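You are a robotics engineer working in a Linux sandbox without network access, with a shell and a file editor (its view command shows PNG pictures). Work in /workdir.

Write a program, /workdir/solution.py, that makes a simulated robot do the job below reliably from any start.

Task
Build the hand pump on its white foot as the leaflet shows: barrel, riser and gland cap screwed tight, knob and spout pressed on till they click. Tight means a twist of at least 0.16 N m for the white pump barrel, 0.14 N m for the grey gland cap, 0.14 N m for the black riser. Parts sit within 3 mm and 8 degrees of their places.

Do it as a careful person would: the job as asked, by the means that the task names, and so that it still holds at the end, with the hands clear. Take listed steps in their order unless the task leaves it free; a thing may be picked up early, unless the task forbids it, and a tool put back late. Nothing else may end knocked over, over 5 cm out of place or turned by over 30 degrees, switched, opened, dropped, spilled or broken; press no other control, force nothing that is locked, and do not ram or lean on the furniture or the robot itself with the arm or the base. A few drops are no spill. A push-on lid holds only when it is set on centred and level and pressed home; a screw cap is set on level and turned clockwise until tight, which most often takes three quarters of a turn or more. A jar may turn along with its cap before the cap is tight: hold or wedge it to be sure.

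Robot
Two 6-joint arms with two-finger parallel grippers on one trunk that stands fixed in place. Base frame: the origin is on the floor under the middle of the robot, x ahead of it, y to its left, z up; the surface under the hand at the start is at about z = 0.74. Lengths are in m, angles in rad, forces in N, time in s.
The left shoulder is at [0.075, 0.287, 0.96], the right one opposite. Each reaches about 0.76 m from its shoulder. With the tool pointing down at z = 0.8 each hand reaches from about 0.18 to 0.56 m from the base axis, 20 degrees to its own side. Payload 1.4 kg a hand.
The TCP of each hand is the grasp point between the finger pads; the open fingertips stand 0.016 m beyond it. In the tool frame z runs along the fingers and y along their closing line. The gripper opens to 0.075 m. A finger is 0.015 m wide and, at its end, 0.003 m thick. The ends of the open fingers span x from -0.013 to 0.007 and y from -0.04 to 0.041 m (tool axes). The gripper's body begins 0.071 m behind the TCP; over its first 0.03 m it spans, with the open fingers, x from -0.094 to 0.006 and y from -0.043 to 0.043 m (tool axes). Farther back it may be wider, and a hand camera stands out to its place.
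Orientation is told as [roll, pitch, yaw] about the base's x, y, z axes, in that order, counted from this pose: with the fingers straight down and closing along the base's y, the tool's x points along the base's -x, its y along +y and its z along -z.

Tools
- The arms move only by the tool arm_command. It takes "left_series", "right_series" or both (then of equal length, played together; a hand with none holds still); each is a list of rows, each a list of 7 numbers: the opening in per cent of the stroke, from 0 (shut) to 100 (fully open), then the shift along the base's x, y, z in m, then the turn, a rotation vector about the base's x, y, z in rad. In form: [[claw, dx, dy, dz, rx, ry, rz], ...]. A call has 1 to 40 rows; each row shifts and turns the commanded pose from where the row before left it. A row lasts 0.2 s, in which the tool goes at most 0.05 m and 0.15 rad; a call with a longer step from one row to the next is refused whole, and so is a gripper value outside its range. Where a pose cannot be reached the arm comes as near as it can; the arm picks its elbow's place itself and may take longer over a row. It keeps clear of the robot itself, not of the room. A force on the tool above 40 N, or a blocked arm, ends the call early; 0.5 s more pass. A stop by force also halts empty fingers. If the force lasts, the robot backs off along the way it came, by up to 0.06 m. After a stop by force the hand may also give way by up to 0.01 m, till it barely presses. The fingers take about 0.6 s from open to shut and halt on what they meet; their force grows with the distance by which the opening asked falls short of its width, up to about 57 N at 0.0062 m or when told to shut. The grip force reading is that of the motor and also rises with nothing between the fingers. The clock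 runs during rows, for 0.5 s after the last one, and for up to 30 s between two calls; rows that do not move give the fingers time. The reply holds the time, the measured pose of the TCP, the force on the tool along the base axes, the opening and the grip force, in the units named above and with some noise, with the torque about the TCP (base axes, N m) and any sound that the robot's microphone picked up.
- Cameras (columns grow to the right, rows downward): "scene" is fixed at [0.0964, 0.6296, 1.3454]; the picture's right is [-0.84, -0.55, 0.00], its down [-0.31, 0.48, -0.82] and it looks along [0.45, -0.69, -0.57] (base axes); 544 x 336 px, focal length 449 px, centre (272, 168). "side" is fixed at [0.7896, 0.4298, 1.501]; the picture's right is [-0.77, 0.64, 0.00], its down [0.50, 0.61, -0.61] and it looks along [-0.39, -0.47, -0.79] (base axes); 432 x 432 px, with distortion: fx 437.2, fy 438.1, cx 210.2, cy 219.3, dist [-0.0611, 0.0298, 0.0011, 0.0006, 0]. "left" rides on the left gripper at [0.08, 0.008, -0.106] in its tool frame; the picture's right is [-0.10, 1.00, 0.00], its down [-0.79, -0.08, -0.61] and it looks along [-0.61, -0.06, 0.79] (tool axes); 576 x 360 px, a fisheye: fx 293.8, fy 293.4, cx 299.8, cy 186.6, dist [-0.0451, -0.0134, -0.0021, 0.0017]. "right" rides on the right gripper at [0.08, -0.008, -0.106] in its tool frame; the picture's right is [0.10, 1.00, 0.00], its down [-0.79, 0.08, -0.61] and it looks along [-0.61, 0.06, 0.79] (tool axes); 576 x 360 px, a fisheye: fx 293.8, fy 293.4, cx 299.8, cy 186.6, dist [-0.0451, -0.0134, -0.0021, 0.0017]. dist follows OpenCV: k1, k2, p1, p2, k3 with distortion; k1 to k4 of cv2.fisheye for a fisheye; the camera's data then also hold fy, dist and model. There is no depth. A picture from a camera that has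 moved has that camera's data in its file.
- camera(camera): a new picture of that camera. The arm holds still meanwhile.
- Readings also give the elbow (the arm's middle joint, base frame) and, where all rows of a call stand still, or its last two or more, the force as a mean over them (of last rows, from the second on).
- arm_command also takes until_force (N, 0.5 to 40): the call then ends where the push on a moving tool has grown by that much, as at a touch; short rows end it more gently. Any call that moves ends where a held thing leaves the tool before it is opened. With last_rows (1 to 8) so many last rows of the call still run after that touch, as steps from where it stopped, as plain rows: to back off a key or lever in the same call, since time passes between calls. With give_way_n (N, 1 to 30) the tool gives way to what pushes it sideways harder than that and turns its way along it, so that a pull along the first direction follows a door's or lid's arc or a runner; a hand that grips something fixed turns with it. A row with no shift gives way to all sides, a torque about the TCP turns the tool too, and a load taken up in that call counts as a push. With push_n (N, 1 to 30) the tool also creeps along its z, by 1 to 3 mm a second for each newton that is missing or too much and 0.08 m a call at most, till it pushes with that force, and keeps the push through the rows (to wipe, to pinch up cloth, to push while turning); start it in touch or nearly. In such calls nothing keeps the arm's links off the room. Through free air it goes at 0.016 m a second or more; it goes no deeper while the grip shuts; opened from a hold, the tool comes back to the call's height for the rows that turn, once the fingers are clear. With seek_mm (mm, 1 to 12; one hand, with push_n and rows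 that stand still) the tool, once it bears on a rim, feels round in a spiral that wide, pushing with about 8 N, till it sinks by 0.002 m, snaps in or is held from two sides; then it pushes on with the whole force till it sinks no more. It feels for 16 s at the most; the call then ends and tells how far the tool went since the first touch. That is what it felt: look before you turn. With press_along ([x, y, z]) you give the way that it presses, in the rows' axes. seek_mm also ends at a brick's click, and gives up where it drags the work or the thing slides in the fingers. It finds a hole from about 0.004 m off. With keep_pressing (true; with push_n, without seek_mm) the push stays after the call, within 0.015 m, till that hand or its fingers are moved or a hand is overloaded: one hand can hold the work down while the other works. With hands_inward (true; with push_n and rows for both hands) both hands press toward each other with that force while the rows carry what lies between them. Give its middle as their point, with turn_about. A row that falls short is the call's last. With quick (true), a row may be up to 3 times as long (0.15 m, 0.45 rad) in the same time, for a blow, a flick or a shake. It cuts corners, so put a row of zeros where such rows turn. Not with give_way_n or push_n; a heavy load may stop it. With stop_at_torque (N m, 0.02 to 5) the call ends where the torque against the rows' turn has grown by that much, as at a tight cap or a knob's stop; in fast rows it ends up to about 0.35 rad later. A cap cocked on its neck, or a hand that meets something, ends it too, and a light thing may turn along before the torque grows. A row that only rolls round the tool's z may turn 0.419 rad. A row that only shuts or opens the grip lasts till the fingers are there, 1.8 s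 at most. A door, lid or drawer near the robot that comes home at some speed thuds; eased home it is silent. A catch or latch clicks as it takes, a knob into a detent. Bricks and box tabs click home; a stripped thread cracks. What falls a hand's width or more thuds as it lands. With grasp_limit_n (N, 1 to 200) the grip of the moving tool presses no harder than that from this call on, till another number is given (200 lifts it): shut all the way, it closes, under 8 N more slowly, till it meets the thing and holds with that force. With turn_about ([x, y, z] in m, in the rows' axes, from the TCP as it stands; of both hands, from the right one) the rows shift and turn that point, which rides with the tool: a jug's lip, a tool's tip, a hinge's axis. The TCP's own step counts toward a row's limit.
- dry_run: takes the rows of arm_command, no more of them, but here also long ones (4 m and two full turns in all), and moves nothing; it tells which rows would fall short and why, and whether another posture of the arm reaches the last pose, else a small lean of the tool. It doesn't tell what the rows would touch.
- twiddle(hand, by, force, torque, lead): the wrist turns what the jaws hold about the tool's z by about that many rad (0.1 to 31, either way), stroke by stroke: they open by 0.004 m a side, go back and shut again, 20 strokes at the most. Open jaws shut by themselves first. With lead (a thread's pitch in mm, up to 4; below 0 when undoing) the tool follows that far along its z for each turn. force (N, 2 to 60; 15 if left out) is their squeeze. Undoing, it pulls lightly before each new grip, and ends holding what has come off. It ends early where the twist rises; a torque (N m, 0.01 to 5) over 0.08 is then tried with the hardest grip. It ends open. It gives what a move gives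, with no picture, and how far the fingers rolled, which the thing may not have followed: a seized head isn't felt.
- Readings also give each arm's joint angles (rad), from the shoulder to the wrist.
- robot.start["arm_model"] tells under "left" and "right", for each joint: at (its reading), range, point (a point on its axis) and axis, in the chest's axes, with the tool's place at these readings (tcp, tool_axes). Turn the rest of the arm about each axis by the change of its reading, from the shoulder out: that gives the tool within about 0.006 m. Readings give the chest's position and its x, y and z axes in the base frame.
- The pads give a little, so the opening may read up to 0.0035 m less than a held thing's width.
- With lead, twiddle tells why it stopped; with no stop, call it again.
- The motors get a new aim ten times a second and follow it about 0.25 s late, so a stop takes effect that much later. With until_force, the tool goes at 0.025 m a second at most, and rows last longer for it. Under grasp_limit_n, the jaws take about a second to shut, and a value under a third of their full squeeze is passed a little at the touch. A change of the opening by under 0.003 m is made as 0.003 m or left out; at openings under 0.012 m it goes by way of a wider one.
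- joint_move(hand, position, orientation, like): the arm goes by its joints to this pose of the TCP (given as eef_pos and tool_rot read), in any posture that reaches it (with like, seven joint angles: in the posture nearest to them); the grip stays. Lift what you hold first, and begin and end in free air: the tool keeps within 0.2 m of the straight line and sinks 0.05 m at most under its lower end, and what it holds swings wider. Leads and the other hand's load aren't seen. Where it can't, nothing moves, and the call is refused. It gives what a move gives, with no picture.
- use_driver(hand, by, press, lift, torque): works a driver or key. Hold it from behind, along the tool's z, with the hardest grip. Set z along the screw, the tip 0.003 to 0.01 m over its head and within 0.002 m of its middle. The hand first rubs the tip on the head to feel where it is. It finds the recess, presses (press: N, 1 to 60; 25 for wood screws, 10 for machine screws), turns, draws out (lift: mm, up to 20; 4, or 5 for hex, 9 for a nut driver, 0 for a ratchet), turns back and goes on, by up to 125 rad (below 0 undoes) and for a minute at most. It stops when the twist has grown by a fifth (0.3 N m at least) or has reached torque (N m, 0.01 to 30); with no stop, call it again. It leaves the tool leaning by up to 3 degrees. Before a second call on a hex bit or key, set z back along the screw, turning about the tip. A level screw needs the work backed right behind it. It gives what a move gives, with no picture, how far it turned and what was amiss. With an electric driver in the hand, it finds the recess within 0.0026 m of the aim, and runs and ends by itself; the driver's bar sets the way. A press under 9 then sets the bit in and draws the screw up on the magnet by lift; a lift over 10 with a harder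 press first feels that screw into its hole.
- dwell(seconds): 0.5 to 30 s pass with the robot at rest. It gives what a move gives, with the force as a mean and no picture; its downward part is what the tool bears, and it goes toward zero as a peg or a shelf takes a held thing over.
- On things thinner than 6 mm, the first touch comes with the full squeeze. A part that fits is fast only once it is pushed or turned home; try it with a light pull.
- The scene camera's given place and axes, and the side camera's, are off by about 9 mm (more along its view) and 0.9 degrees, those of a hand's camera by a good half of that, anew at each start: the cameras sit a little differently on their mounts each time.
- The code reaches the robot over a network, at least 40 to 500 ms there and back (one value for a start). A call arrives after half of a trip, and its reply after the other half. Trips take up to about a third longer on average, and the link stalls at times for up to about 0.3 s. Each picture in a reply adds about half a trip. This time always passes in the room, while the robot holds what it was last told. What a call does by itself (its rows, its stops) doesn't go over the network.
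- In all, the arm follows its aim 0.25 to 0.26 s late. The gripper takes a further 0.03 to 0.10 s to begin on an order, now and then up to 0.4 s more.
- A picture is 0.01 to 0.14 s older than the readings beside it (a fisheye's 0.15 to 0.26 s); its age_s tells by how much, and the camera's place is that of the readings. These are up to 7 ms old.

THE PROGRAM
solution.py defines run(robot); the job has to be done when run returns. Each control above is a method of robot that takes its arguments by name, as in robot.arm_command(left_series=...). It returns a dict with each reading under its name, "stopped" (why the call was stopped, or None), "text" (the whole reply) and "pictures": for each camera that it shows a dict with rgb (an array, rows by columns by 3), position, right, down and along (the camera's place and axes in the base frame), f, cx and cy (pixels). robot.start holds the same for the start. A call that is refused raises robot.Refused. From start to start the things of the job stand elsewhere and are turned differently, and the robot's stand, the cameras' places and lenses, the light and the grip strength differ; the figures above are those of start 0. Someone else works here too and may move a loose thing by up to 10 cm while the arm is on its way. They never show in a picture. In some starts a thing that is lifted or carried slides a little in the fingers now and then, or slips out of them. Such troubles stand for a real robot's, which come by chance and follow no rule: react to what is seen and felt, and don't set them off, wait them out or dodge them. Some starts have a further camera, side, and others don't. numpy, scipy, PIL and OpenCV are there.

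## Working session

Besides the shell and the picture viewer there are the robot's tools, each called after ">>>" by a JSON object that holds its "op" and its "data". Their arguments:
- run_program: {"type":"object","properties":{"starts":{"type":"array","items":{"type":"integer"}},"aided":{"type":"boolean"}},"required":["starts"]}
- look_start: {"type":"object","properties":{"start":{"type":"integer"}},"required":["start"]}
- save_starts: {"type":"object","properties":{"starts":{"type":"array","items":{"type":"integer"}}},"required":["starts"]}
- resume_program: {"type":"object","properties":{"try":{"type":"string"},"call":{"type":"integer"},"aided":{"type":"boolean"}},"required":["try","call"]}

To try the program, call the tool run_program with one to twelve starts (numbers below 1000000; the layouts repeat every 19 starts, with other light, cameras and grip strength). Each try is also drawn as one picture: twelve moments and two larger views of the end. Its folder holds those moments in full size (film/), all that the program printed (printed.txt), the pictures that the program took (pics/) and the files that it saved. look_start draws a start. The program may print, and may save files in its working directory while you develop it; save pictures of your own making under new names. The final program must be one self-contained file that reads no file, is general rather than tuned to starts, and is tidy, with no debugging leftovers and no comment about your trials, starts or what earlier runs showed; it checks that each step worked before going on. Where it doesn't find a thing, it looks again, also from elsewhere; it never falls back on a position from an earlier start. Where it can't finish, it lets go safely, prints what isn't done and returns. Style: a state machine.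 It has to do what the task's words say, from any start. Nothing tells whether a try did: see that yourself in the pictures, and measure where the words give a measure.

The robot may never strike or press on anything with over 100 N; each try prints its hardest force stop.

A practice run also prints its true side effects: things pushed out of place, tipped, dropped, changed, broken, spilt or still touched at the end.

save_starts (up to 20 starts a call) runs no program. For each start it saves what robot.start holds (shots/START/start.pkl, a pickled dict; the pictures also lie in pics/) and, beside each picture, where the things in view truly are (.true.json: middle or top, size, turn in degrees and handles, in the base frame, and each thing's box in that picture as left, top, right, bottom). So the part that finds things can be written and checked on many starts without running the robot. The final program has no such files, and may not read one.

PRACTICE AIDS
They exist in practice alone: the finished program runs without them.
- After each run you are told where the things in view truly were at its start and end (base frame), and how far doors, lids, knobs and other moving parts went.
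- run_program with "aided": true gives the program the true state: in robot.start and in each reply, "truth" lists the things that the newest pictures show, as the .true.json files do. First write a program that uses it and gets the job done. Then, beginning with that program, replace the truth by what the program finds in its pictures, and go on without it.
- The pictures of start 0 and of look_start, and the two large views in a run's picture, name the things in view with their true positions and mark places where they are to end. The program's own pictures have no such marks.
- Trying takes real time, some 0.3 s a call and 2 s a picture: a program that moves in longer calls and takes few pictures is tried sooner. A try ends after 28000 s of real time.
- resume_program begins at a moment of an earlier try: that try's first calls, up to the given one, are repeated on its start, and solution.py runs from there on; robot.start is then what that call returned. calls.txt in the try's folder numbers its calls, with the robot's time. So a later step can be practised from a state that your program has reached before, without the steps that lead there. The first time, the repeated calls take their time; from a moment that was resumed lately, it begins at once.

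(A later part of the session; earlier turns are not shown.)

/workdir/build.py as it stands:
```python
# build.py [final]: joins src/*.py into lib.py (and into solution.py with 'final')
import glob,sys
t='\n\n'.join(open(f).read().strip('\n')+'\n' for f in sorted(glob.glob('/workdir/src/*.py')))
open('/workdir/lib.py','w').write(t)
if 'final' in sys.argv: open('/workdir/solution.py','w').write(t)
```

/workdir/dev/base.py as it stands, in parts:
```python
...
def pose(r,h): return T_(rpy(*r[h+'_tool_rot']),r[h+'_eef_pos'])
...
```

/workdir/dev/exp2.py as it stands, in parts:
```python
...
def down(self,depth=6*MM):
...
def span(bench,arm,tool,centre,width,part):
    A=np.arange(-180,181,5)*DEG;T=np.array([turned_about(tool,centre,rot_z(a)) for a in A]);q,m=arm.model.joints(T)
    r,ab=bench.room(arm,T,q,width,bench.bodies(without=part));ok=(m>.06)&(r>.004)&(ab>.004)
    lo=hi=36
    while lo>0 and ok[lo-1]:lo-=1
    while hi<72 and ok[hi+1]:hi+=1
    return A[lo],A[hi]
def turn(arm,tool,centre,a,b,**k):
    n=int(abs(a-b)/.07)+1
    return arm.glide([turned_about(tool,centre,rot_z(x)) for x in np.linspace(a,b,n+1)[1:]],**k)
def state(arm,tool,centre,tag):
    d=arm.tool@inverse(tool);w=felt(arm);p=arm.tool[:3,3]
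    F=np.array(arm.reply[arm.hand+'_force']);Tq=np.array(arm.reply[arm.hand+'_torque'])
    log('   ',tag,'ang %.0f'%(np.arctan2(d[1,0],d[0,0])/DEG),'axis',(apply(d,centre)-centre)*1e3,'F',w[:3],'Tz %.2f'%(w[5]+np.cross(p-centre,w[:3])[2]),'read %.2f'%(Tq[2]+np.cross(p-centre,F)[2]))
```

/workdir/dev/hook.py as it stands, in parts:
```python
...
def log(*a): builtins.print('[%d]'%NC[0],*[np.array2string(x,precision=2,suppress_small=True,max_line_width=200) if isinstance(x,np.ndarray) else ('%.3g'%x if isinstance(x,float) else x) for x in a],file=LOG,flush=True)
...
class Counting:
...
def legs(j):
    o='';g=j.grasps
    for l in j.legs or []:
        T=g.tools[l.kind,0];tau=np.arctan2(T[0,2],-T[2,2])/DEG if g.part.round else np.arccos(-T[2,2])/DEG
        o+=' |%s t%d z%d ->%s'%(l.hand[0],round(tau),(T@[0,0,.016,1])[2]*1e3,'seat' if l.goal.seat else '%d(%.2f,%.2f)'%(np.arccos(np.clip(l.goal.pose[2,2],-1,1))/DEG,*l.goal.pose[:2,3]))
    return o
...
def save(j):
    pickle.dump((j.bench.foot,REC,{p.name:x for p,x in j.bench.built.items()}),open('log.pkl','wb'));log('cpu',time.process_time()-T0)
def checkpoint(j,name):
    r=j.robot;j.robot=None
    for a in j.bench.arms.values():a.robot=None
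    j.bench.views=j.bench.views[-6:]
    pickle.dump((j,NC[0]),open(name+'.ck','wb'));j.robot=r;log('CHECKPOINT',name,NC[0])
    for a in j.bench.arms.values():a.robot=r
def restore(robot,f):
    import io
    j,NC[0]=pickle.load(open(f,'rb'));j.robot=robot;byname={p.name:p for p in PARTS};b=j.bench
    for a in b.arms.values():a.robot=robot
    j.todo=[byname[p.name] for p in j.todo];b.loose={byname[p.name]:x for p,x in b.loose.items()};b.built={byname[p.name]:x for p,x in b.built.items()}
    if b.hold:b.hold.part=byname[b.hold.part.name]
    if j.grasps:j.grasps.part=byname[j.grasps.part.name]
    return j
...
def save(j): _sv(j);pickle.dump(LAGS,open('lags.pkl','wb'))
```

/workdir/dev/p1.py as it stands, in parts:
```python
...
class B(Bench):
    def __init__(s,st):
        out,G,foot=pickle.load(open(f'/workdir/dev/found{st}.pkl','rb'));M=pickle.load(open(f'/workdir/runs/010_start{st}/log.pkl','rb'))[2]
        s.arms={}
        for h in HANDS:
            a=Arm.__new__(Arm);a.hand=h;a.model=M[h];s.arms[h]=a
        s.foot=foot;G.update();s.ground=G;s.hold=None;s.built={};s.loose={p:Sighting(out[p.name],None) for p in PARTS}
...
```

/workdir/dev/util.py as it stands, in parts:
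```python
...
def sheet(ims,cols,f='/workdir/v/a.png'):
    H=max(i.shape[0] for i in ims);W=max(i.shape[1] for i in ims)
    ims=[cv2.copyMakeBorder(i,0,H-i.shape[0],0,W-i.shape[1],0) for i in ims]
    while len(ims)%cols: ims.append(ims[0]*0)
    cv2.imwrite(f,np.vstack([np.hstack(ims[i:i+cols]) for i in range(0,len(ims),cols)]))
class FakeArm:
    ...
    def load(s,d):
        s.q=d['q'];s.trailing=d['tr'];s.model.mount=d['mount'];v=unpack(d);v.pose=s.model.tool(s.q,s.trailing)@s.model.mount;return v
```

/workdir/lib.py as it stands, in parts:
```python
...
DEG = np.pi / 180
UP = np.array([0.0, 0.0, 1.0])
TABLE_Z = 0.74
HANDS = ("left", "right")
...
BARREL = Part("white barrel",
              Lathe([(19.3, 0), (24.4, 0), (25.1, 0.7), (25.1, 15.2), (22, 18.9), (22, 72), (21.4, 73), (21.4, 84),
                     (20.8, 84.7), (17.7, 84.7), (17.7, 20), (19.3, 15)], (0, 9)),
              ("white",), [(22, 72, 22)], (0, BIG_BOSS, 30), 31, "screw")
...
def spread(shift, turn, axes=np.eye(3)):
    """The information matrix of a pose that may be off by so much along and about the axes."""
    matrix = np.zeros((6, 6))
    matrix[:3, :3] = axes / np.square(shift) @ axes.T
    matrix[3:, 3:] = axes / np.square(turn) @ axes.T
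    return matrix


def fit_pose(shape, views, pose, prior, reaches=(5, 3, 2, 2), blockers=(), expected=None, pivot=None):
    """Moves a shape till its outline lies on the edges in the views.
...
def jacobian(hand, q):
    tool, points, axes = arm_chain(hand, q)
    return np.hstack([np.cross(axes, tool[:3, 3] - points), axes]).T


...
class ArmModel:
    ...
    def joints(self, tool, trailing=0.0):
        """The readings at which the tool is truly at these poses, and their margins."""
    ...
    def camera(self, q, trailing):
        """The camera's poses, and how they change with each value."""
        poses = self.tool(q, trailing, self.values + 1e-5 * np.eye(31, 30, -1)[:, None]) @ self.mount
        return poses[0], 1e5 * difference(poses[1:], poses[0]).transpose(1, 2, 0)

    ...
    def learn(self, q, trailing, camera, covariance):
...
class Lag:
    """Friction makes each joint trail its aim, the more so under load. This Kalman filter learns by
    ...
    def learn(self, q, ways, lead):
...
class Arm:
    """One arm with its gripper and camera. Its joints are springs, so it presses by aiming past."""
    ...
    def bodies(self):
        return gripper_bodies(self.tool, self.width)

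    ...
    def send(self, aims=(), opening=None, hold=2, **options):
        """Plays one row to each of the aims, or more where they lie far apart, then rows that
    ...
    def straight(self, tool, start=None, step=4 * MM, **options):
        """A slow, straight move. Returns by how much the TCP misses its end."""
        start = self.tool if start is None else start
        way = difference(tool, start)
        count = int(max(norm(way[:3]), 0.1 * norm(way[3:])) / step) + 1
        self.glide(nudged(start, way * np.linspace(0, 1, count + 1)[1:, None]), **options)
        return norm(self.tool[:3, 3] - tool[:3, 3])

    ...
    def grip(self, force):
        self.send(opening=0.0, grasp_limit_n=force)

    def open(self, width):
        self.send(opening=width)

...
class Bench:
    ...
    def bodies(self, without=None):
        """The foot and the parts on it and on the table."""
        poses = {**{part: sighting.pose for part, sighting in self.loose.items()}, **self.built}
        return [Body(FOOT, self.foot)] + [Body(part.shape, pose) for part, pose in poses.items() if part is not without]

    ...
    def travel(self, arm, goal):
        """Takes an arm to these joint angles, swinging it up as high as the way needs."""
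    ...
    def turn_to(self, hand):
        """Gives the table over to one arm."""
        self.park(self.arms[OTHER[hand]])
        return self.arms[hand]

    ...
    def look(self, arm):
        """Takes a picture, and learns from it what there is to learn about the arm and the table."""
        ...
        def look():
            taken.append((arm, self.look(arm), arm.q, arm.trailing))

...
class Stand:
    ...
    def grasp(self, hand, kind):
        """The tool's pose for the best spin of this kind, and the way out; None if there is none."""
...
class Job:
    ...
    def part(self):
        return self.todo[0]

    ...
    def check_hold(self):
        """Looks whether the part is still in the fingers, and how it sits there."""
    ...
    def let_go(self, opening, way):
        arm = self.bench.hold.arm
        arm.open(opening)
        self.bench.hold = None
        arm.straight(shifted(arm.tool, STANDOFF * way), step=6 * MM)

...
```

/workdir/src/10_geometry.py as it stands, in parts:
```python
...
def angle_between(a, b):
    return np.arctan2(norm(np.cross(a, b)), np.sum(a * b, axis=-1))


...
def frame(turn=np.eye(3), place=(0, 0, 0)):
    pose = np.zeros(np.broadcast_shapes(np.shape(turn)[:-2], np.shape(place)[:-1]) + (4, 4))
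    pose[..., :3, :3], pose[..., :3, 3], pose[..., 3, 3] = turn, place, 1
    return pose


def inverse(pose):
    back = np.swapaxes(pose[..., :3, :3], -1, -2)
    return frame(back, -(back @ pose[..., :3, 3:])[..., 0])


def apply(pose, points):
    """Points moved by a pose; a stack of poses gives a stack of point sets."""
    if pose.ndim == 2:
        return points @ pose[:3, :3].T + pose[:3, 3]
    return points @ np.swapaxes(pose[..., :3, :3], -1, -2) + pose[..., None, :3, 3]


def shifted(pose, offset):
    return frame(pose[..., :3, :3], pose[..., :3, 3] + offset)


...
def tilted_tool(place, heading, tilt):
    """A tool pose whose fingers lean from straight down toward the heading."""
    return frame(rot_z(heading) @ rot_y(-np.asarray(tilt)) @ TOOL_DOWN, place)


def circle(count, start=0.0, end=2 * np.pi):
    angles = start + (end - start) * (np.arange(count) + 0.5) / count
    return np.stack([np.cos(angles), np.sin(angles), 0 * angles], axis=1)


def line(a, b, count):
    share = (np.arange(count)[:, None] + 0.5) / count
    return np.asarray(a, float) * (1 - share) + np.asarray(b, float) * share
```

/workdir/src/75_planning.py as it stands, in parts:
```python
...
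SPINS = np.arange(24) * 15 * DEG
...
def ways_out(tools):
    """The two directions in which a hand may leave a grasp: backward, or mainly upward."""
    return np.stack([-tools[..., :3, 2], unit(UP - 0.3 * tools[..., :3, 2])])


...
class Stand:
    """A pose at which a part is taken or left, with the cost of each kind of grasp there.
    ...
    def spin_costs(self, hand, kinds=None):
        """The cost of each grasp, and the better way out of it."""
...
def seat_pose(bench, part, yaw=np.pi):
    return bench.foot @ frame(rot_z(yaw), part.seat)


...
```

```bash
cd /workdir && cat > dev/l4.py <<'E'
from util import *
L=pickle.load(open(sys.argv[1],'rb'))
for h in HANDS:
    lag=Lag(h)
    for hand,n,q,ways,lead,held in L:
        if hand!=h: continue
        r=lead-lag.lead(q,ways);d=jacobian(h,q)@r
        if n>60: print(h[0],n,(held or '')[-5:].ljust(5),''.join('+' if w>0 else '-' for w in ways),np.round(r*1e3).astype(int),np.round(d[:3]*1e3,1),'lead',np.round(lead*1e3).astype(int))
        lag.learn(q,ways,lead)
    print(lag.values*1e3)
E
python dev/l4.py runs/015_start0/lags.pkl
```

```text
l 61       ++--++ [-10  -3   0  -7  -3  -6] [4.3 1.7 1.2] lead [ -3  29 -30 -12   9   6]
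l 64       -++--- [-2 -3  3 -4  1 -1] [1.2 0.7 0.8] lead [-10  29   7  -9 -11 -12]
l 66       -++--- [-1  0 -8  0  1  2] [ 2.4 -1.6  1.6] lead [ -9  31  -2  -8 -11 -10]
l 68 ainer ---+-- [ 2 -8  3  3  4  3] [-0.8  0.2  2.7] lead [ -7 -34 -26  21  -8  -8]
l 70 ainer -+--+- [10  1 -5  4 -4  0] [-2.5 -5.2  0.5] lead [  3  36 -37  -1   9 -10]
l 72 ainer +++-+- [ 0  0  2 -2 -1  0] [-0.1 -0.  -0.6] lead [  7  34   4  -8  12 -10]
l 73 ainer +++-+- [ -3   4 -12  12  -3   1] [0.4 0.6 1.1] lead [ 4 37 -9  6 10 -9]
l 74 ainer -++--- [ 3 -5  8 -8  4  0] [ 0.  -0.8  0.5] lead [-5 32  3 -8 -7 -9]
l 75 ainer -++--- [-4 -5 -4 -3  0 -1] [3.1 0.3 3.3] lead [-10  29  -3  -7  -9 -10]
l 77 ainer -++-+- [ 0  0 -2 -1  1  2] [ 0.6 -0.4  0.6] lead [-8 33  0 -6 13 -8]
l 78 ainer -++-+- [0 4 0 0 0 2] [-0.6 -0.1 -1.9] lead [-7 37  1 -5 12 -7]
l 87       ---++- [ 2 -1 -1  2 -1  1] [-0.9 -1.1  0.4] lead [ -5 -28 -35  23  12  -8]
l 88       --++-- [-12  -1   7  -3  -6 -11] [-1.4  2.  -1.4] lead [-16 -16  14  13 -14 -16]
l 142       +++-++ [-2  0  1  0 -6 -4] [-0.4  0.3 -0.4] lead [  5  23   8 -17  10   9]
l 145       -+-+-- [-3 -2  5  5 -2 -1] [-2.1  1.8 -1.5] lead [-10  22 -19  20 -11 -12]
l 147       -+-+-- [ 0  2 -4 11  5  1] [-0.9  1.2 -1.7] lead [ -9  27 -27  28  -6 -10]
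l 149 arrel +-++++ [-2 -5  6 -5 -1 -2] [-0.1  0.9  1.6] lead [  4 -37  10  18  11   9]
[  6.7588   8.7595   9.7714  12.0314  10.5839  10.8027   0.       1.9237   1.3      5.4813   4.       0.       0.6843   1.0507   1.0283   1.5171   2.9945   1.677
 555.0544 -17.0802 -26.9654]
r 89       ++---- [-5  1 10 16  1  6] [-4.4 -4.8 -6.6] lead [  3  26 -10  -8 -15 -10]
r 92       ++-+++ [-2  2 -4 14 -7  2] [-1.7 -0.8 -1.8] lead [  6  28 -24  22   7  15]
r 94       ++-+++ [ 2 -2  8  5  5  5] [-2.9 -0.6 -3. ] lead [  9  27 -17  20  15  18]
r 96 valve --++-- [ 1 -2 -1 11  2 -1] [-1.3 -0.6 -0.1] lead [ -6 -41  10  27 -15 -16]
r 98 valve +++-++ [-3  1 -2  9  0 -1] [ 0.2 -2.2 -1.6] lead [ 5 23  8 -6 14 15]
r 100 valve +++-++ [-1  0  6 -3  2 -3] [-0.4 -1.4 -1.6] lead [  6  22  14 -13  15  12]
r 101 valve +++-+- [-2 -2  1 -7  0  4] [1.4 0.3 1.9] lead [  5  20  11 -19  13 -11]
r 102 valve -++-+- [ 4 -1  3  3 -2  1] [-2.5  1.  -0.7] lead [ -4  20  14 -12  12 -12]
r 103 valve -++-+- [ 0 -2  5  0  0  3] [-1.3 -0.8 -0.9] lead [ -6  19  17 -14  13 -11]
r 105 valve -++-+- [-1 -2  3  3 -3  2] [-1.1 -0.5 -0.3] lead [ -7  18  16 -12  10 -11]
r 106 valve -++--- [ 1 -1  2  4  6  3] [-0.7 -1.1 -1. ] lead [ -6  19  16 -11 -11  -9]
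r 115       --++-- [-1  0  8 -3 -1 -2] [-1.3 -1.7 -2.3] lead [ -7 -37  21  19 -15 -13]
r 116       -++-++ [ 1  2  0 -2  1 -2] [ 0.   0.2 -0.3] lead [-6  7 12 -7 14 15]
r 119       -+---- [ -4   5   9 -14  -3  -4] [-0.5 -1.9 -2.2] lead [-11  12  -8 -21 -17 -16]
r 121       -+---- [ 3  3  1 -1  5  2] [-0.9 -0.2 -1.2] lead [ -5  14 -11 -16 -11 -12]
r 123 valve +--+-- [-4  3  2  6  0  1] [-1.1 -2.5 -2.4] lead [  3 -26 -13  23 -13 -11]
r 125 valve -+---- [4 4 7 5 4 2] [-3.9 -1.1 -5.2] lead [ -4  25 -10 -11  -9 -11]
r 127 valve -++--+ [ 1 -1  9 -9 -2 -1] [-1.2  0.2 -1.3] lead [ -5  20  25 -24 -13  15]
r 128 valve -++--+ [ 2  3 -3  3  1  0] [-0.7  0.8 -0.9] lead [ -4  23  18 -16 -11  16]
r 130 valve -++--+ [ 1  0 -1  4 -3 -2] [-1.   0.8 -0.1] lead [ -4  21  17 -14 -14  14]
r 131 valve +++--+ [-4  3 -2 -1 -5 -4] [ 1.1 -1.  -0.8] lead [  4  24  16 -17 -16  12]
r 140       +-++++ [ 5 -5 11 -2  5  6] [-3.4 -0.1 -1.4] lead [ 11 -37  28  14  19  20]
r 141       ---+-- [-5 -3  1 -3 -2  1] [-0.  -0.9  0.5] lead [-13 -30 -12  12 -12 -14]
[  6.48     8.8385   9.5502  11.5987  14.219   14.0196   0.       1.9203   1.3      5.4897   4.       0.      -2.1403  -1.4018   0.0383  -2.0882   2.9885  -2.8239
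 397.3468  -6.8792  21.516 ]
```

```bash
cd /workdir && python build.py && cat > solution.py <<'E'
import sys;sys.path.insert(0,'/workdir/dev')
from exp2 import *
def run(robot):
    j=restore(Counting(robot),'/workdir/runs/015_start0/barrel.ck');b=j.bench
    try:
        hold=b.hold;arm=hold.arm;leg=j.legs[0]
        tool,way=leg.goal.grasp(leg.hand,leg.kind)
        log('seat q',*arm.model.joints(tool),*arm.model.joints(shifted(tool,UP*.051)),legs(j))
        W,way=down(j)
        j.check_hold()
        tool=arm.tool;c=apply(tool@hold.pose,UP*.04);lo,hi=span(b,arm,tool,c,.058,BARREL);log('span',lo/DEG,hi/DEG)
        a=0;hi=min(hi,lo+90*DEG);push=np.array([0,0,-5,0,0,0.])
        for s in range(5):
            for x in np.linspace(a,lo,4)[1:]:
                turn(arm,tool,c,a,x,wrench=push);a=x;state(arm,tool,c,'turn')
            turn(arm,tool,c,a,a,free=False)
            arm.open(.058);b.hold=None
            turn(arm,tool,c,a,hi);a=hi
            v=b.look(arm);f=fit_pose(BARREL.shape,[v],frame(place=apply(b.foot,BARREL.seat)+UP*.005),spread([.001,.001,.004],2*DEG),(10,8,6,4,3,2,2),b.bodies())
            log('  seat',float(f.support),(inverse(b.foot)@f.pose)[:3,3]*1e3,f.pose[:3,2])
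            arm.grip(15)
    except Exception: log(traceback.format_exc())
    save(j)
E
```

```text
(no output)
```

>>> {"op": "resume_program", "data": {"try": "015_start0", "call": 150}}

```text
start 0: the program ran to its end; ended at 467 s after 56 calls; force stops 0; side effects: pump barrel is still touched; picture: runs/016_start0/film.png
truly, at the start (base frame, m): green strainer middle [0.4, 0.004, 0.751], turned -174.0 degrees; red inlet valve middle [0.641, -0.006, 0.751], turned 86.0 degrees; yellow outlet valve middle [0.353, -0.081, 0.751], turned 117.0 degrees; pump plunger middle [0.505, 0.302, 0.782], turned 104.0 degrees; white pump barrel middle [0.611, 0.179, 0.764], turned 178.0 degrees; black riser middle [0.603, 0.107, 0.757], turned 15.0 degrees; grey gland cap middle [0.37, 0.091, 0.749], turned 141.0 degrees; blue pump knob middle [0.383, 0.243, 0.753], turned 179.0 degrees; swivel spout middle [0.399, -0.29, 0.748], turned 17.0 degrees; black dust cap middle [0.405, -0.365, 0.75], turned -90.0 degrees; round charger middle [0.485, -0.37, 0.757], turned -90.0 degrees; red blade fuse middle [0.385, -0.447, 0.754], turned -90.0 degrees; battery voltmeter middle [0.56, -0.37, 0.754], turned -90.0 degrees; blue blade fuse middle [0.385, -0.495, 0.754], turned -90.0 degrees
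truly, at the end (base frame, m): green strainer middle [0.49, 0.07, 0.781], turned -165.0 degrees; red inlet valve middle [0.491, 0.07, 0.79], turned 82.0 degrees; yellow outlet valve middle [0.491, -0.015, 0.782], turned 113.0 degrees; pump plunger middle [0.505, 0.302, 0.782], turned 104.0 degrees; white pump barrel middle [0.49, 0.07, 0.821], turned 100.0 degrees; black riser middle [0.603, 0.107, 0.757], turned 15.0 degrees; grey gland cap middle [0.37, 0.091, 0.749], turned 141.0 degrees; blue pump knob middle [0.383, 0.243, 0.753], turned 179.0 degrees; swivel spout middle [0.399, -0.29, 0.748], turned 17.0 degrees; red blade fuse middle [0.385, -0.447, 0.754], turned -90.0 degrees; black dust cap middle [0.405, -0.365, 0.75], turned -90.0 degrees; blue blade fuse middle [0.385, -0.495, 0.754], turned -90.0 degrees; round charger middle [0.485, -0.37, 0.757], turned -90.0 degrees; orange blade fuse middle [0.385, -0.543, 0.754], turned -90.0 degrees; leaflet middle [0.791, 0.027, 0.873], turned -92.0 degrees; battery voltmeter middle [0.56, -0.37, 0.754], turned -90.0 degrees
```

```bash
cd /workdir && cat runs/016_start0/log.txt
```

```text
[150] seat q [ 0.81  0.98  1.29  0.86  2.28 -1.59] 0.471 [ 0.81  0.89  1.24  1.    2.28 -1.59] 0.47  |l t41 z38 ->seat
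[152]   hold 0.679 [ 0.1  0.8  0.2 -1.1  0.2 -0.9] foot True
[154]   settle [ 0.4 -0.7  0.1  0.   0.7  0.3]
[155]   hold 0.668 [ 0.2  0.1  0.3 -0.1  0.5 -0.1] foot True
[155]   miss [ 0.5  0.1 -0.2  0.2  0.3  0.2]
[156]    down [ 0.28  0.23 64.8 ] lag -0.966 [0.1 1.  0.1]
[157]    down [-0.48  0.27 60.53] lag -1.23 [-0.3 -0.5  0.3]
[158]    down [-0.23  0.47 57.23] lag -0.534 [ 0.7 -0.2  0.4]
[159]    down [ 0.06  0.09 53.53] lag -0.236 [0.8 0.  0.5]
[160]    down [ 0.   -0.05 50.23] lag 0.462 [ 0.7 -0.2  1.4]
[161]    down [-0.87  0.43 44.03] lag -1.75 [-1.1  1.3  0.7]
[162]    down [ 0.8  -1.15 42.39] lag 0.624 [ 0.8 -0.3  0.7]
[163]    down [ 1.74  0.04 38.23] lag 0.417 [ 0.1 -0.5  2.4]
[164]    down [ 2.08  0.15 38.23] lag 4.4 [-0.1  0.7  3.5]
[165]    down [ 1.78  0.35 38.14] lag 8.31 [0.1 0.7 4.1]
[166]   hold 0.658 [ 0.3  0.1  0.3 -0.4 -0.4 -0.4] foot True
[166] span -15 15
[167]     turn ang -5 axis [-0.31 -0.72 -1.03] F [ 1.55 -2.09 -5.03] Tz 0.60 read 0.09
[168]     turn ang -10 axis [-0.03 -0.4  -0.84] F [-0.62 -0.61 -4.66] Tz 0.02 read 0.08
[169]     turn ang -15 axis [ 0.07 -0.4  -0.79] F [ 0.06 -0.06 -4.71] Tz 0.00 read 0.08
[173]   seat 0.67 [-4.27 43.6  38.1 ] [ 0.06 -0.05  1.  ]
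[174]   grip 15 43.3 14.9
[175]     turn ang 5 axis [1.02 0.91 2.83] F [ 2.82 -2.81 -5.89] Tz 0.81 read 0.05
[176]     turn ang -5 axis [0.55 0.07 3.23] F [ 5.71 -8.47 -5.75] Tz 2.27 read 0.06
[177]     turn ang -14 axis [ 0.63 -0.23  2.91] F [-1.01  0.86 -5.72] Tz -0.47 read 0.09
[181]   seat 0.648 [-3.8  42.72 38.1 ] [ 0.05 -0.04  1.  ]
[182]   grip 15 43.3 14.7
[183]     turn ang 5 axis [-0.37 -0.44  1.11] F [ 5.3  -5.84 -5.52] Tz 1.66 read 0.06
[184]     turn ang -5 axis [-0.1  -0.34  1.3 ] F [-0.31  1.14 -5.41] Tz -0.35 read 0.06
[185]     turn ang -15 axis [-0.42 -0.92  0.88] F [ 2.8  -5.12 -5.29] Tz 1.24 read 0.05
[189]   seat 0.67 [-4.23 43.48 37.8 ] [ 0.06 -0.05  1.  ]
[190]   grip 15 43.3 14.1
[191]     turn ang 5 axis [ 0.14  0.22 -1.02] F [ 5.95 -7.38 -5.13] Tz 1.98 read 0.08
[192]     turn ang -5 axis [-0.21 -0.28 -0.71] F [ 1.42 -2.06 -5.04] Tz 0.46 read 0.09
[193]     turn ang -15 axis [-0.27 -0.54 -1.35] F [ 0.78 -2.52 -4.64] Tz 0.48 read 0.08
[197]   seat 0.677 [-4.33 42.78 37.3 ] [ 0.06 -0.04  1.  ]
[198]   grip 15 42.9 14.4
[199]     turn ang 5 axis [0.29 0.42 1.3 ] F [ 10.86 -14.04  -5.47] Tz 3.73 read 0.08
[200]     turn ang -5 axis [0.41 0.04 1.49] F [ 2.27 -3.49 -5.68] Tz 0.82 read 0.11
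[201]     turn ang -15 axis [ 0.38 -0.49  1.27] F [ 1.64 -3.56 -5.31] Tz 0.76 read 0.08
[205]   seat 0.643 [-2.48 40.13 37.05] [ 0.04 -0.    1.  ]
[206]   grip 15 42.5 14.7
[206] cpu 2.77
```

```bash
cd /workdir && cat >> src/75_planning.py <<'E'


def plan_stroke(bench, grasps, pose):
    """The best way to turn a seated part: the hand, the kind of grasp, the tool's pose where a
    stroke begins and ends, and the way in; None if there is none."""
    stand, options = Stand(bench, grasps, pose), []
    stand.checked = True
    for hand in HANDS:
        costs, ways = stand.spin_costs(hand)
        leans = abs(angle_between(grasps.tools[:, 0, :3, 2], -UP))
        for steps in range(1, 8):
            worst = np.max([np.roll(costs, turn, axis=1) for turn in range(steps + 1)], axis=0)
            total = worst + (grasps.costs + 0.5 * leans)[:, None] + 8 / steps
            kind, spin = np.unravel_index(total.argmin(), total.shape)
            options.append((total[kind, spin], hand, kind, spin, steps, ways[kind, spin]))
    cost, hand, kind, spin, steps, way = min(options)
    tool = pose @ grasps.tools[kind, spin]
    return (hand, kind, tool, SPINS[steps], ways_out(tool)[way]) if np.isfinite(cost) else None
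E
python build.py; python - <<'E'
import pickle,glob,json
print(glob.glob('runs/*_start0')[:20])
f=glob.glob('shots/0/pics/*.true.json')
d=json.load(open(f[0]));print(type(d)); print(str(d)[:900])
E
cat > dev/exp3.py <<'E'
from exp2 import *
def truth(j,name):
    r=j.robot.camera(camera='scene')
    for t in r.get('truth',[]):
        if name in t['name']: log('  TRUE',{k:v for k,v in t.items() if k in('middle','turned','turn','top','size','turn_deg')})
def zt(arm,c):
    F=np.array(arm.reply[arm.hand+'_force']);Tq=np.array(arm.reply[arm.hand+'_torque']);return Tq[2]+np.cross(arm.tool[:3,3]-c,F)[2],Tq[2],F
def strokes(j,z,forces,step=15*DEG,limit=9):
    b=j.bench;part=j.part;pose=seat_pose(b,part);pose[2,3]=TABLE_Z+z
    hand,kind,tool,arc,way=plan_stroke(b,j.grasps,pose);T=j.grasps.tools[kind,0]
    log('stroke',hand,np.arctan2(T[0,2],-T[2,2])/DEG,T[:3,3]*1e3,arc/DEG)
    arm=b.turn_to(hand);op=j.grasps.openings[kind];arm.opening=op
    b.built[part]=pose
    b.travel(arm,arm.model.joints(shifted(tool,way*.06))[0]);b.look(arm);arm.straight(tool);c=pose[:3,3]
    for f in forces:
        arm.grip(f);a=0;o=''
        for x in np.arange(-step,-arc-.01,-step):
            turn(arm,tool,c,a,x,wrench=np.array([0,0,-4,0,0,0.]));a=x;d=arm.tool@inverse(tool);t=zt(arm,c)
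            o+=' %.1f/%.2f/%.2f'%((np.arctan2(d[1,0],d[0,0])-x)/DEG,t[0],t[1])
            if t[0]>limit:break
        log('  turn',o,t[2],(apply(d,c)-c)*1e3)
        turn(arm,tool,c,a,a,free=False);arm.open(op);turn(arm,tool,c,a,0);truth(j,part.name.split()[-1])
        if t[0]>limit:break
    return arm,tool,way
E
cat > solution.py <<'E'
import sys;sys.path.insert(0,'/workdir/dev')
from exp3 import *
def run(robot):
    j=restore(Counting(robot),'/workdir/runs/015_start0/barrel.ck');b=j.bench
    try:
        W,way=down(j)
        j.let_go(.058,way);truth(j,'barrel')
        strokes(j,.037,[10]*12)
        checkpoint(j,'tight')
    except Exception: log(traceback.format_exc())
    save(j)
E
```

```text
['runs/015_start0', 'runs/008_start0', 'runs/002_start0', 'runs/003_start0', 'runs/006_start0', 'runs/009_start0', 'runs/011_start0', 'runs/014_start0', 'runs/012_start0', 'runs/007_start0', 'runs/016_start0', 'runs/004_start0', 'runs/013_start0']
<class 'dict'>
{'time_s': 0.0, 'things': [{'name': 'green strainer', 'centre': [0.4, 0.004, 0.751], 'size': [0.03, 0.03, 0.022], 'yaw': -174.0, 'tilt': 0, 'foot_top_z': [0.74, 0.762], 'box': [219, 218, 234, 234]}, {'name': 'red inlet valve', 'centre': [0.641, -0.006, 0.751], 'size': [0.025, 0.025, 0.023], 'yaw': 86.0, 'tilt': 0, 'foot_top_z': [0.74, 0.763], 'box': [124, 277, 137, 290]}, {'name': 'yellow outlet valve', 'centre': [0.353, -0.081, 0.751], 'size': [0.016, 0.016, 0.023], 'yaw': 117.0, 'tilt': 0, 'foot_top_z': [0.74, 0.763], 'box': [215, 188, 222, 197]}, {'name': 'pump plunger', 'centre': [0.505, 0.302, 0.782], 'size': [0.034, 0.034, 0.085], 'yaw': 104.0, 'tilt': 0, 'foot_top_z': [0.74, 0.825], 'box': [281, 340, 302, 371]}, {'name': 'white pump barrel', 'centre': [0.611, 0.179, 0.764], 'size': [0.05, 0.05, 0.085], 'yaw':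 178.0, 'tilt': 93, 'foot_top_z': [0.737, 0.791], 'box': [173, 319, 226, 
```

>>> {"op": "resume_program", "data": {"try": "015_start0", "call": 150, "aided": true}}

```text
start 0: the program ran to its end; ended at 732 s after 171 calls; force stops 0; side effects: none; picture: runs/017_start0/film.png
truly, at the start (base frame, m): green strainer middle [0.4, 0.004, 0.751], turned -174.0 degrees; red inlet valve middle [0.641, -0.006, 0.751], turned 86.0 degrees; yellow outlet valve middle [0.353, -0.081, 0.751], turned 117.0 degrees; pump plunger middle [0.505, 0.302, 0.782], turned 104.0 degrees; white pump barrel middle [0.611, 0.179, 0.764], turned 178.0 degrees; black riser middle [0.603, 0.107, 0.757], turned 15.0 degrees; grey gland cap middle [0.37, 0.091, 0.749], turned 141.0 degrees; blue pump knob middle [0.383, 0.243, 0.753], turned 179.0 degrees; swivel spout middle [0.399, -0.29, 0.748], turned 17.0 degrees; black dust cap middle [0.405, -0.365, 0.75], turned -90.0 degrees; round charger middle [0.485, -0.37, 0.757], turned -90.0 degrees; red blade fuse middle [0.385, -0.447, 0.754], turned -90.0 degrees; battery voltmeter middle [0.56, -0.37, 0.754], turned -90.0 degrees; blue blade fuse middle [0.385, -0.495, 0.754], turned -90.0 degrees
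truly, at the end (base frame, m): green strainer middle [0.49, 0.07, 0.781], turned -165.0 degrees; red inlet valve middle [0.491, 0.07, 0.79], turned 82.0 degrees; yellow outlet valve middle [0.491, -0.015, 0.782], turned 113.0 degrees; pump plunger middle [0.505, 0.302, 0.782], turned 104.0 degrees; white pump barrel middle [0.49, 0.07, 0.813], turned -164.0 degrees; black riser middle [0.603, 0.107, 0.757], turned 15.0 degrees; grey gland cap middle [0.37, 0.091, 0.749], turned 141.0 degrees; blue pump knob middle [0.383, 0.243, 0.753], turned 179.0 degrees; swivel spout middle [0.399, -0.29, 0.748], turned 17.0 degrees; red blade fuse middle [0.385, -0.447, 0.754], turned -90.0 degrees; black dust cap middle [0.405, -0.365, 0.75], turned -90.0 degrees; blue blade fuse middle [0.385, -0.495, 0.754], turned -90.0 degrees; round charger middle [0.485, -0.37, 0.757], turned -90.0 degrees; orange blade fuse middle [0.385, -0.543, 0.754], turned -90.0 degrees; leaflet middle [0.791, 0.027, 0.873], turned -92.0 degrees; battery voltmeter middle [0.56, -0.37, 0.754], turned -90.0 degrees
```

```bash
cd /workdir && tail -n +13 runs/017_start0/log.txt
```

```text
[167]    down [-0.47 -1.84 44.98] lag -1.75 [ 0.9 -0.5  0.1]
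[168]    down [-0.08 -1.14 43.09] lag 0.356 [-2.3  1.6  2.7]
[169]    down [ 2.22 -2.95 43.05] lag 4.3 [-2.1  3.1  1.7]
[170]    down [ 2.48 -2.78 42.63] lag 7.87 [-1.8 -1.6  3.7]
[172]   straight [ 2.4  2.2 -0.2  0.2 -0.2  0.2]
[173]   TRUE {'size': [0.05, 0.05, 0.085]}
[173] stroke left 10 [ 0.   0.  47.5] 105
[177]   straight [-0.4 -1.4  0.9  0.1  0.2 -0.2]
[178]   grip 10 42.1 11.3
[185]   turn  0.4/0.05/0.05 0.6/0.07/0.07 0.7/0.09/0.09 0.6/0.06/0.06 0.8/0.07/0.07 0.8/0.06/0.07 0.6/0.06/0.07 [ 5.  -1.7  3.1] [ 0.22  0.28 -2.69]
[189]   TRUE {'size': [0.05, 0.05, 0.085]}
[190]   grip 10 43.3 7.5
[197]   turn  0.4/0.04/0.05 0.5/0.06/0.07 0.6/0.03/0.03 0.6/0.04/0.04 0.7/0.04/0.05 0.8/0.05/0.06 0.8/0.03/0.05 [ 5.  -1.4  1.7] [-0.98  3.93 -2.16]
[201]   TRUE {'size': [0.05, 0.05, 0.085]}
[202]   grip 10 42.1 11.7
[209]   turn  0.6/0.01/0.03 0.4/0.04/0.04 0.5/0.08/0.08 0.8/0.06/0.06 0.7/0.05/0.05 0.7/0.06/0.07 0.8/0.05/0.06 [ 2.3 -0.1  0.6] [-0.74  2.98 -0.44]
[213]   TRUE {'size': [0.05, 0.05, 0.085]}
[214]   grip 10 43.3 7
[221]   turn  0.2/0.04/0.05 0.3/0.02/0.03 0.4/0.06/0.06 0.5/-0.01/-0.01 0.8/0.05/0.06 0.6/0.05/0.07 0.9/0.01/0.02 [ 3.1 -0.9  0.4] [-1.11  4.35 -4.75]
[225]   TRUE {'size': [0.05, 0.05, 0.085]}
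[226]   grip 10 42.5 11.9
[233]   turn  0.2/0.04/0.05 0.4/0.03/0.04 0.6/0.06/0.07 0.8/0.06/0.06 0.6/0.07/0.08 0.9/0.03/0.05 0.9/0.05/0.07 [ 4.  -1.7  1.8] [-0.87  3.88  1.27]
[237]   TRUE {'size': [0.05, 0.05, 0.085]}
[238]   grip 10 42.9 11.4
[245]   turn  0.0/0.05/0.06 0.3/0.05/0.04 0.7/0.05/0.05 0.4/0.08/0.08 0.6/0.08/0.08 0.9/0.03/0.04 0.8/0.03/0.03 [1.1 0.5 0.7] [-1.57  3.81  0.61]
[249]   TRUE {'size': [0.05, 0.05, 0.085]}
[250]   grip 10 43.3 7.5
[257]   turn  0.0/0.04/0.05 0.5/0.07/0.06 0.6/0.04/0.04 0.6/0.08/0.08 0.5/0.07/0.07 0.8/0.06/0.07 0.6/0.06/0.07 [ 3.9 -0.4 -0.2] [-0.66  3.25 -3.44]
[261]   TRUE {'size': [0.05, 0.05, 0.085]}
[262]   grip 10 42.5 15.1
[269]   turn  0.2/0.03/0.04 0.4/0.05/0.05 0.7/0.09/0.09 0.7/0.06/0.06 0.6/0.04/0.05 1.0/0.08/0.09 0.9/0.05/0.06 [ 2.3 -0.7  1.2] [-1.02  3.18  2.13]
[273]   TRUE {'size': [0.05, 0.05, 0.085]}
[274]   grip 10 43.3 11
[281]   turn  0.1/0.02/0.04 0.2/0.05/0.06 0.2/0.07/0.07 0.7/0.11/0.11 0.7/0.09/0.10 0.7/0.04/0.06 0.9/0.06/0.08 [ 3.2 -0.9  0.7] [-1.48  5.29  0.96]
[285]   TRUE {'size': [0.05, 0.05, 0.085]}
[286]   grip 10 42.1 11.6
[293]   turn  0.1/0.03/0.04 0.2/0.06/0.06 0.3/0.05/0.05 0.5/0.03/0.03 0.8/0.06/0.07 0.6/0.05/0.06 0.9/0.07/0.08 [ 2.7 -0.1  0.3] [-1.57  4.7   1.35]
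[297]   TRUE {'size': [0.05, 0.05, 0.085]}
[298]   grip 10 43.3 11.2
[305]   turn  0.4/0.04/0.05 1.2/0.17/0.18 1.2/0.26/0.27 2.1/0.30/0.30 1.9/0.30/0.30 1.0/0.12/0.14 2.5/0.34/0.35 [ 3.2 -1.4 -0.4] [-2.04  5.04 -1.32]
[309]   TRUE {'size': [0.05, 0.05, 0.085]}
[310]   grip 10 42.1 10.3
[317]   turn  1.9/0.32/0.33 0.5/0.16/0.16 2.0/0.35/0.35 0.7/0.15/0.15 2.0/0.26/0.26 0.9/0.08/0.09 1.9/0.24/0.25 [ 2.9 -1.3  0.3] [-1.82  4.49 -0.08]
[321]   TRUE {'size': [0.05, 0.05, 0.085]}
[321] CHECKPOINT tight 321
[321] cpu 3.86
```

```bash
cd /workdir && sed -i "s/('middle','turned','turn','top','size','turn_deg')/('centre','yaw','tilt','foot_top_z')/" dev/exp3.py && cat > solution.py <<'E'
import sys;sys.path.insert(0,'/workdir/dev')
from exp3 import *
def run(robot):
    j=restore(Counting(robot),'/workdir/runs/017_start0/tight.ck');b=j.bench
    try:
        truth(j,'barrel');b.built.pop(BARREL)
        strokes(j,.0305,[20,35,57,57],step=7.5*DEG)
    except Exception: log(traceback.format_exc())
    save(j)
E
```

```text
(no output)
```

>>> {"op": "resume_program", "data": {"try": "017_start0", "call": 321, "aided": true}}

```text
start 0: the program ran to its end; ended at 892 s after 80 calls; force stops 1, the hardest at 40 N; side effects: pump barrel is still touched; picture: runs/018_start0/film.png
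truly, at the start (base frame, m): green strainer middle [0.4, 0.004, 0.751], turned -174.0 degrees; red inlet valve middle [0.641, -0.006, 0.751], turned 86.0 degrees; yellow outlet valve middle [0.353, -0.081, 0.751], turned 117.0 degrees; pump plunger middle [0.505, 0.302, 0.782], turned 104.0 degrees; white pump barrel middle [0.611, 0.179, 0.764], turned 178.0 degrees; black riser middle [0.603, 0.107, 0.757], turned 15.0 degrees; grey gland cap middle [0.37, 0.091, 0.749], turned 141.0 degrees; blue pump knob middle [0.383, 0.243, 0.753], turned 179.0 degrees; swivel spout middle [0.399, -0.29, 0.748], turned 17.0 degrees; black dust cap middle [0.405, -0.365, 0.75], turned -90.0 degrees; round charger middle [0.485, -0.37, 0.757], turned -90.0 degrees; red blade fuse middle [0.385, -0.447, 0.754], turned -90.0 degrees; battery voltmeter middle [0.56, -0.37, 0.754], turned -90.0 degrees; blue blade fuse middle [0.385, -0.495, 0.754], turned -90.0 degrees
truly, at the end (base frame, m): green strainer middle [0.49, 0.07, 0.781], turned -165.0 degrees; red inlet valve middle [0.491, 0.07, 0.79], turned 82.0 degrees; yellow outlet valve middle [0.491, -0.015, 0.782], turned 113.0 degrees; pump plunger middle [0.505, 0.302, 0.782], turned 104.0 degrees; white pump barrel middle [0.49, 0.07, 0.814], turned -62.0 degrees; black riser middle [0.603, 0.107, 0.757], turned 15.0 degrees; grey gland cap middle [0.37, 0.091, 0.749], turned 141.0 degrees; blue pump knob middle [0.383, 0.243, 0.753], turned 179.0 degrees; swivel spout middle [0.399, -0.29, 0.748], turned 17.0 degrees; red blade fuse middle [0.385, -0.447, 0.754], turned -90.0 degrees; black dust cap middle [0.405, -0.365, 0.75], turned -90.0 degrees; blue blade fuse middle [0.385, -0.495, 0.754], turned -90.0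 degrees; round charger middle [0.485, -0.37, 0.757], turned -90.0 degrees; orange blade fuse middle [0.385, -0.543, 0.754], turned -90.0 degrees; leaflet middle [0.791, 0.027, 0.873], turned -92.0 degrees; battery voltmeter middle [0.56, -0.37, 0.754], turned -90.0 degrees
```

```bash
cd /workdir && cat runs/018_start0/log.txt; head -12 runs/017_start0/log.txt
```

```text
[322]   TRUE {'centre': [0.49, 0.07, 0.813], 'yaw': -164.0, 'tilt': 0, 'foot_top_z': [0.77, 0.855]}
[322] stroke left 10 [ 0.   0.  47.5] 105
[325]   straight [ 0.1 -8.2 54.4 -2.2 -2.4 -1. ]
[326]   grip 20 0.4 3.4
[334]   STOP time: 761.0 | left_eef_pos: [0.4861, 0.0687, 0.8443] | left_tool_rot: [0.005, -0.209, -0.547] | left_force: [-1.9, 0.8, 2.7] | left_mean force: [-0.92, 0.58, 8.82] | left_torque: [-0.03, -0.14, -0.02] | left_grip
[340]   turn  -0.4/0.03/0.03 -0.5/0.01/0.02 -0.4/0.07/0.05 0.0/0.07/0.05 0.0/0.06/0.06 0.3/0.02/0.03 0.3/0.06/0.06 2.1/-0.02/-0.02 3.3/0.42/0.41 5.5/0.72/0.71 6.7/0.89/0.86 7.9/1.04/1.03 4.1/0.44/0.43 6.3/0.79/0.77 [-3.   0.5 18.4] [-1.74  6.64 22.33]
[344]   TRUE {'centre': [0.49, 0.07, 0.813], 'yaw': -66.0, 'tilt': 0, 'foot_top_z': [0.771, 0.856]}
[345]   grip 35 0 43.9
[359]   turn  0.1/0.07/0.11 0.3/0.07/0.08 0.7/0.06/0.08 0.6/0.07/0.09 0.5/0.05/0.07 0.9/0.05/0.06 1.0/0.06/0.06 1.5/0.06/0.05 1.6/0.01/0.00 2.0/0.06/0.02 2.7/0.18/0.15 3.3/0.21/0.18 4.0/0.30/0.26 4.0/0.33/0.31 [-2.5  1.7 22.3] [-0.85  8.   22.21]
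[363]   TRUE {'centre': [0.49, 0.07, 0.814], 'yaw': -63.0, 'tilt': 0, 'foot_top_z': [0.771, 0.856]}
[364]   grip 57 0 44.4
[378]   turn  0.4/0.03/0.05 0.4/0.10/0.12 0.0/0.06/0.09 0.4/0.07/0.10 0.5/0.07/0.08 0.6/0.08/0.10 1.4/0.03/0.03 1.4/0.10/0.08 1.7/0.09/0.07 2.3/0.10/0.07 2.8/0.18/0.15 3.6/0.29/0.27 4.0/0.31/0.28 5.2/0.50/0.46 [-4.9  3.1 22.5] [-1.09  7.99 21.92]
[382]   TRUE {'centre': [0.49, 0.07, 0.813], 'yaw': -65.0, 'tilt': 0, 'foot_top_z': [0.771, 0.856]}
[383]   grip 57 0 43.4
[397]   turn  0.4/0.08/0.08 0.2/0.08/0.11 0.3/0.08/0.10 0.4/0.06/0.10 0.6/0.05/0.07 0.7/0.07/0.08 1.0/0.08/0.08 1.4/0.07/0.06 1.6/0.04/0.02 2.2/0.05/0.03 2.6/0.16/0.12 3.1/0.26/0.23 3.9/0.30/0.26 4.1/0.33/0.29 [-5.1  2.8 22.5] [-1.41  8.16 21.95]
[401]   TRUE {'centre': [0.49, 0.07, 0.814], 'yaw': -62.0, 'tilt': 0, 'foot_top_z': [0.771, 0.856]}
[401] cpu 1.85
[152]   hold 0.669 [-0.1  0.7  0.1 -0.9 -0.1 -0.8] foot True
[155]   settle [-0.3  0.6  1.3 -0.2  0.6  0.1]
[156]   hold 0.67 [ 0.3  0.2  0.4 -0.3  0.8 -0.2] foot True
[156]   miss [ 0.3  1.7  0.7  0.  -0.3  0.1]
[160]   settle [ 0.8 -1.8  0.7  0.1  0.1 -0. ]
[161]   hold 0.666 [ 0.1  0.1  0.1 -0.1  0.2 -0.1] foot True
[161]   miss [ 1.1 -1.9  0.7  0.2 -0.1 -0. ]
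[162]    down [ 1.68 -2.51 66.94] lag 0.191 [-0.6  0.7  0.8]
[163]    down [ 1.17 -2.28 63.16] lag 0.414 [ 0.4 -0.4  0.2]
[164]    down [ 1.01 -2.62 58.68] lag -0.0664 [0.1 0.7 0.7]
[165]    down [ 0.8  -2.3  55.77] lag 1.02 [-0.8 -0.7 -0.5]
[166]    down [-0.76 -1.22 47.76] lag -2.97 [-0.2  1.5  0.4]
```

```bash
cd /workdir && cat > solution.py <<'E'
import sys;sys.path.insert(0,'/workdir/dev')
from hook import *
def run(robot):
    D=[]
    arm=Arm(robot,'left')
    q0=arm.model.joints(tilted_tool((.5,.15,.93),-.3,.5))[0]
    arm.run([q0]);a=arm.aim.copy();w=arm.ways.copy()
    def go(aims,**k):
        arm.send(aims,**k);D.append((arm.aim.copy(),arm.q.copy(),np.array(arm.reply['left_joint angles']),arm.reply['time']))
    go([a])
    for i in range(16): a=a+w*.0015;go([a])
    for i in range(3): go([a],hold=10)
    band=np.array([.012,.045,.028,.02,.018,.018])
    for rep in range(2):
        w=-w
        a=a+w*band*.5;go([a])
        for i in range(24): a=a+w*band/16;go([a])
        for i in range(8): a=a+w*.0015;go([a])
    for i in range(6):
        w=-w;a=a+w*(band*2);go([a])
    for i in range(6):
        w=-w;b=a+w*(band*2);go(np.linspace(a,b,9)[1:]);a=b
    pickle.dump(D,open('d.pkl','wb'))
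E
```

```text
(no output)
```

>>> {"op": "run_program", "data": {"starts": [0]}}

```text
start 0: the program ran to its end; ended at 141 s after 99 calls; force stops 0; side effects: none; picture: runs/019_start0/film.png
truly, at the start (base frame, m): green strainer middle [0.4, 0.004, 0.751], turned -174.0 degrees; red inlet valve middle [0.641, -0.006, 0.751], turned 86.0 degrees; yellow outlet valve middle [0.353, -0.081, 0.751], turned 117.0 degrees; pump plunger middle [0.505, 0.302, 0.782], turned 104.0 degrees; white pump barrel middle [0.611, 0.179, 0.764], turned 178.0 degrees; black riser middle [0.603, 0.107, 0.757], turned 15.0 degrees; grey gland cap middle [0.37, 0.091, 0.749], turned 141.0 degrees; blue pump knob middle [0.383, 0.243, 0.753], turned 179.0 degrees; swivel spout middle [0.399, -0.29, 0.748], turned 17.0 degrees; black dust cap middle [0.405, -0.365, 0.75], turned -90.0 degrees; round charger middle [0.485, -0.37, 0.757], turned -90.0 degrees; red blade fuse middle [0.385, -0.447, 0.754], turned -90.0 degrees; battery voltmeter middle [0.56, -0.37, 0.754], turned -90.0 degrees; blue blade fuse middle [0.385, -0.495, 0.754], turned -90.0 degrees
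truly, at the end (base frame, m): green strainer middle [0.4, 0.004, 0.751], turned -174.0 degrees; red inlet valve middle [0.641, -0.006, 0.751], turned 86.0 degrees; yellow outlet valve middle [0.353, -0.081, 0.751], turned 117.0 degrees; pump plunger middle [0.505, 0.302, 0.782], turned 104.0 degrees; white pump barrel middle [0.611, 0.179, 0.764], turned 178.0 degrees; black riser middle [0.603, 0.107, 0.757], turned 15.0 degrees; grey gland cap middle [0.37, 0.091, 0.749], turned 141.0 degrees; blue pump knob middle [0.383, 0.243, 0.753], turned 179.0 degrees; swivel spout middle [0.399, -0.29, 0.748], turned 17.0 degrees; leaflet middle [0.791, 0.027, 0.873], turned -92.0 degrees; black dust cap middle [0.405, -0.365, 0.75], turned -90.0 degrees; round charger middle [0.485, -0.37, 0.757], turned -90.0 degrees; red blade fuse middle [0.385, -0.447, 0.754], turned -90.0 degrees; battery voltmeter middle [0.56, -0.37, 0.754], turned -90.0 degrees; blue blade fuse middle [0.385, -0.495, 0.754], turned -90.0 degrees
```

```bash
cd /workdir && cat > dev/l5.py <<'E'
from util import *
import matplotlib;matplotlib.use('Agg');import matplotlib.pyplot as P
D=pickle.load(open(sys.argv[1],'rb'));A=np.array([d[0] for d in D]);Q=np.array([d[1] for d in D])
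f,ax=P.subplots(2,3,figsize=(13,7))
for j in range(6):
    x=ax.flat[j];x.plot((A-Q[0])[:,j]*1e3,'.-',ms=3);x.plot((Q-Q[0])[:,j]*1e3,'.-',ms=3);x.plot((A-Q)[:,j]*1e3,'-');x.grid()
P.tight_layout();P.savefig('v/a.png',dpi=80)
E
python dev/l5.py runs/019_start0/d.pkl || echo nomatplotlib
```

```text
nomatplotlibTraceback (most recent call last):
  File "/workdir/dev/l5.py", line 2, in <module>
    import matplotlib;matplotlib.use('Agg');import matplotlib.pyplot as P
    ^^^^^^^^^^^^^^^^^
ModuleNotFoundError: No module named 'matplotlib'
```

```bash
cd /workdir && cat >> dev/util.py <<'E'
def plot(series,w=430,h=280,title=''):
    im=np.full((h,w,3),255,np.uint8);S=[np.asarray(s,float) for s in series];S=[s if s.ndim==2 else np.c_[np.arange(len(s)),s] for s in S]
    al=np.vstack(S);lo,hi=al.min(0),al.max(0)+1e-9;f=lambda p:np.rint(np.c_[35+(p[:,0]-lo[0])/(hi[0]-lo[0])*(w-40),h-15-(p[:,1]-lo[1])/(hi[1]-lo[1])*(h-25)]).astype(np.int32)
    for ax in (0,1):
        st=10**np.floor(np.log10((hi-lo)[ax]/2));st*=2 if (hi-lo)[ax]/st>10 else 1
        for t in np.arange(np.ceil(lo[ax]/st)*st,hi[ax],st):
            p=np.array([lo,hi]);p[:,ax]=t;u=f(p);cv2.line(im,tuple(u[0]),tuple(u[1]),(220,220,220));cv2.putText(im,'%g'%round(t,6),(0,u[0,1]+4) if ax else (u[0,0]-8,h-2),0,.35,(0,0,0))
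    for s,c in zip(S,[(200,0,0),(0,0,220),(0,150,0),(150,0,150),(0,140,200),(0,0,0)]*3):
        u=f(s);cv2.polylines(im,[u],False,c,1,cv2.LINE_AA)
        for p in u:cv2.circle(im,tuple(p),1,c,-1)
    cv2.putText(im,title,(40,12),0,.4,(0,0,0));return im
E
cat > dev/l5.py <<'E'
from util import *
D=pickle.load(open(sys.argv[1],'rb'));A=np.array([d[0] for d in D]);Q=np.array([d[1] for d in D])
sheet([plot([(A-Q[0])[:,j]*1e3,(Q-Q[0])[:,j]*1e3,(A-Q)[:,j]*1e3],title='j%d'%(j+1)) for j in range(6)],3)
E
python dev/l5.py runs/019_start0/d.pkl
```

```text
(no output)
```

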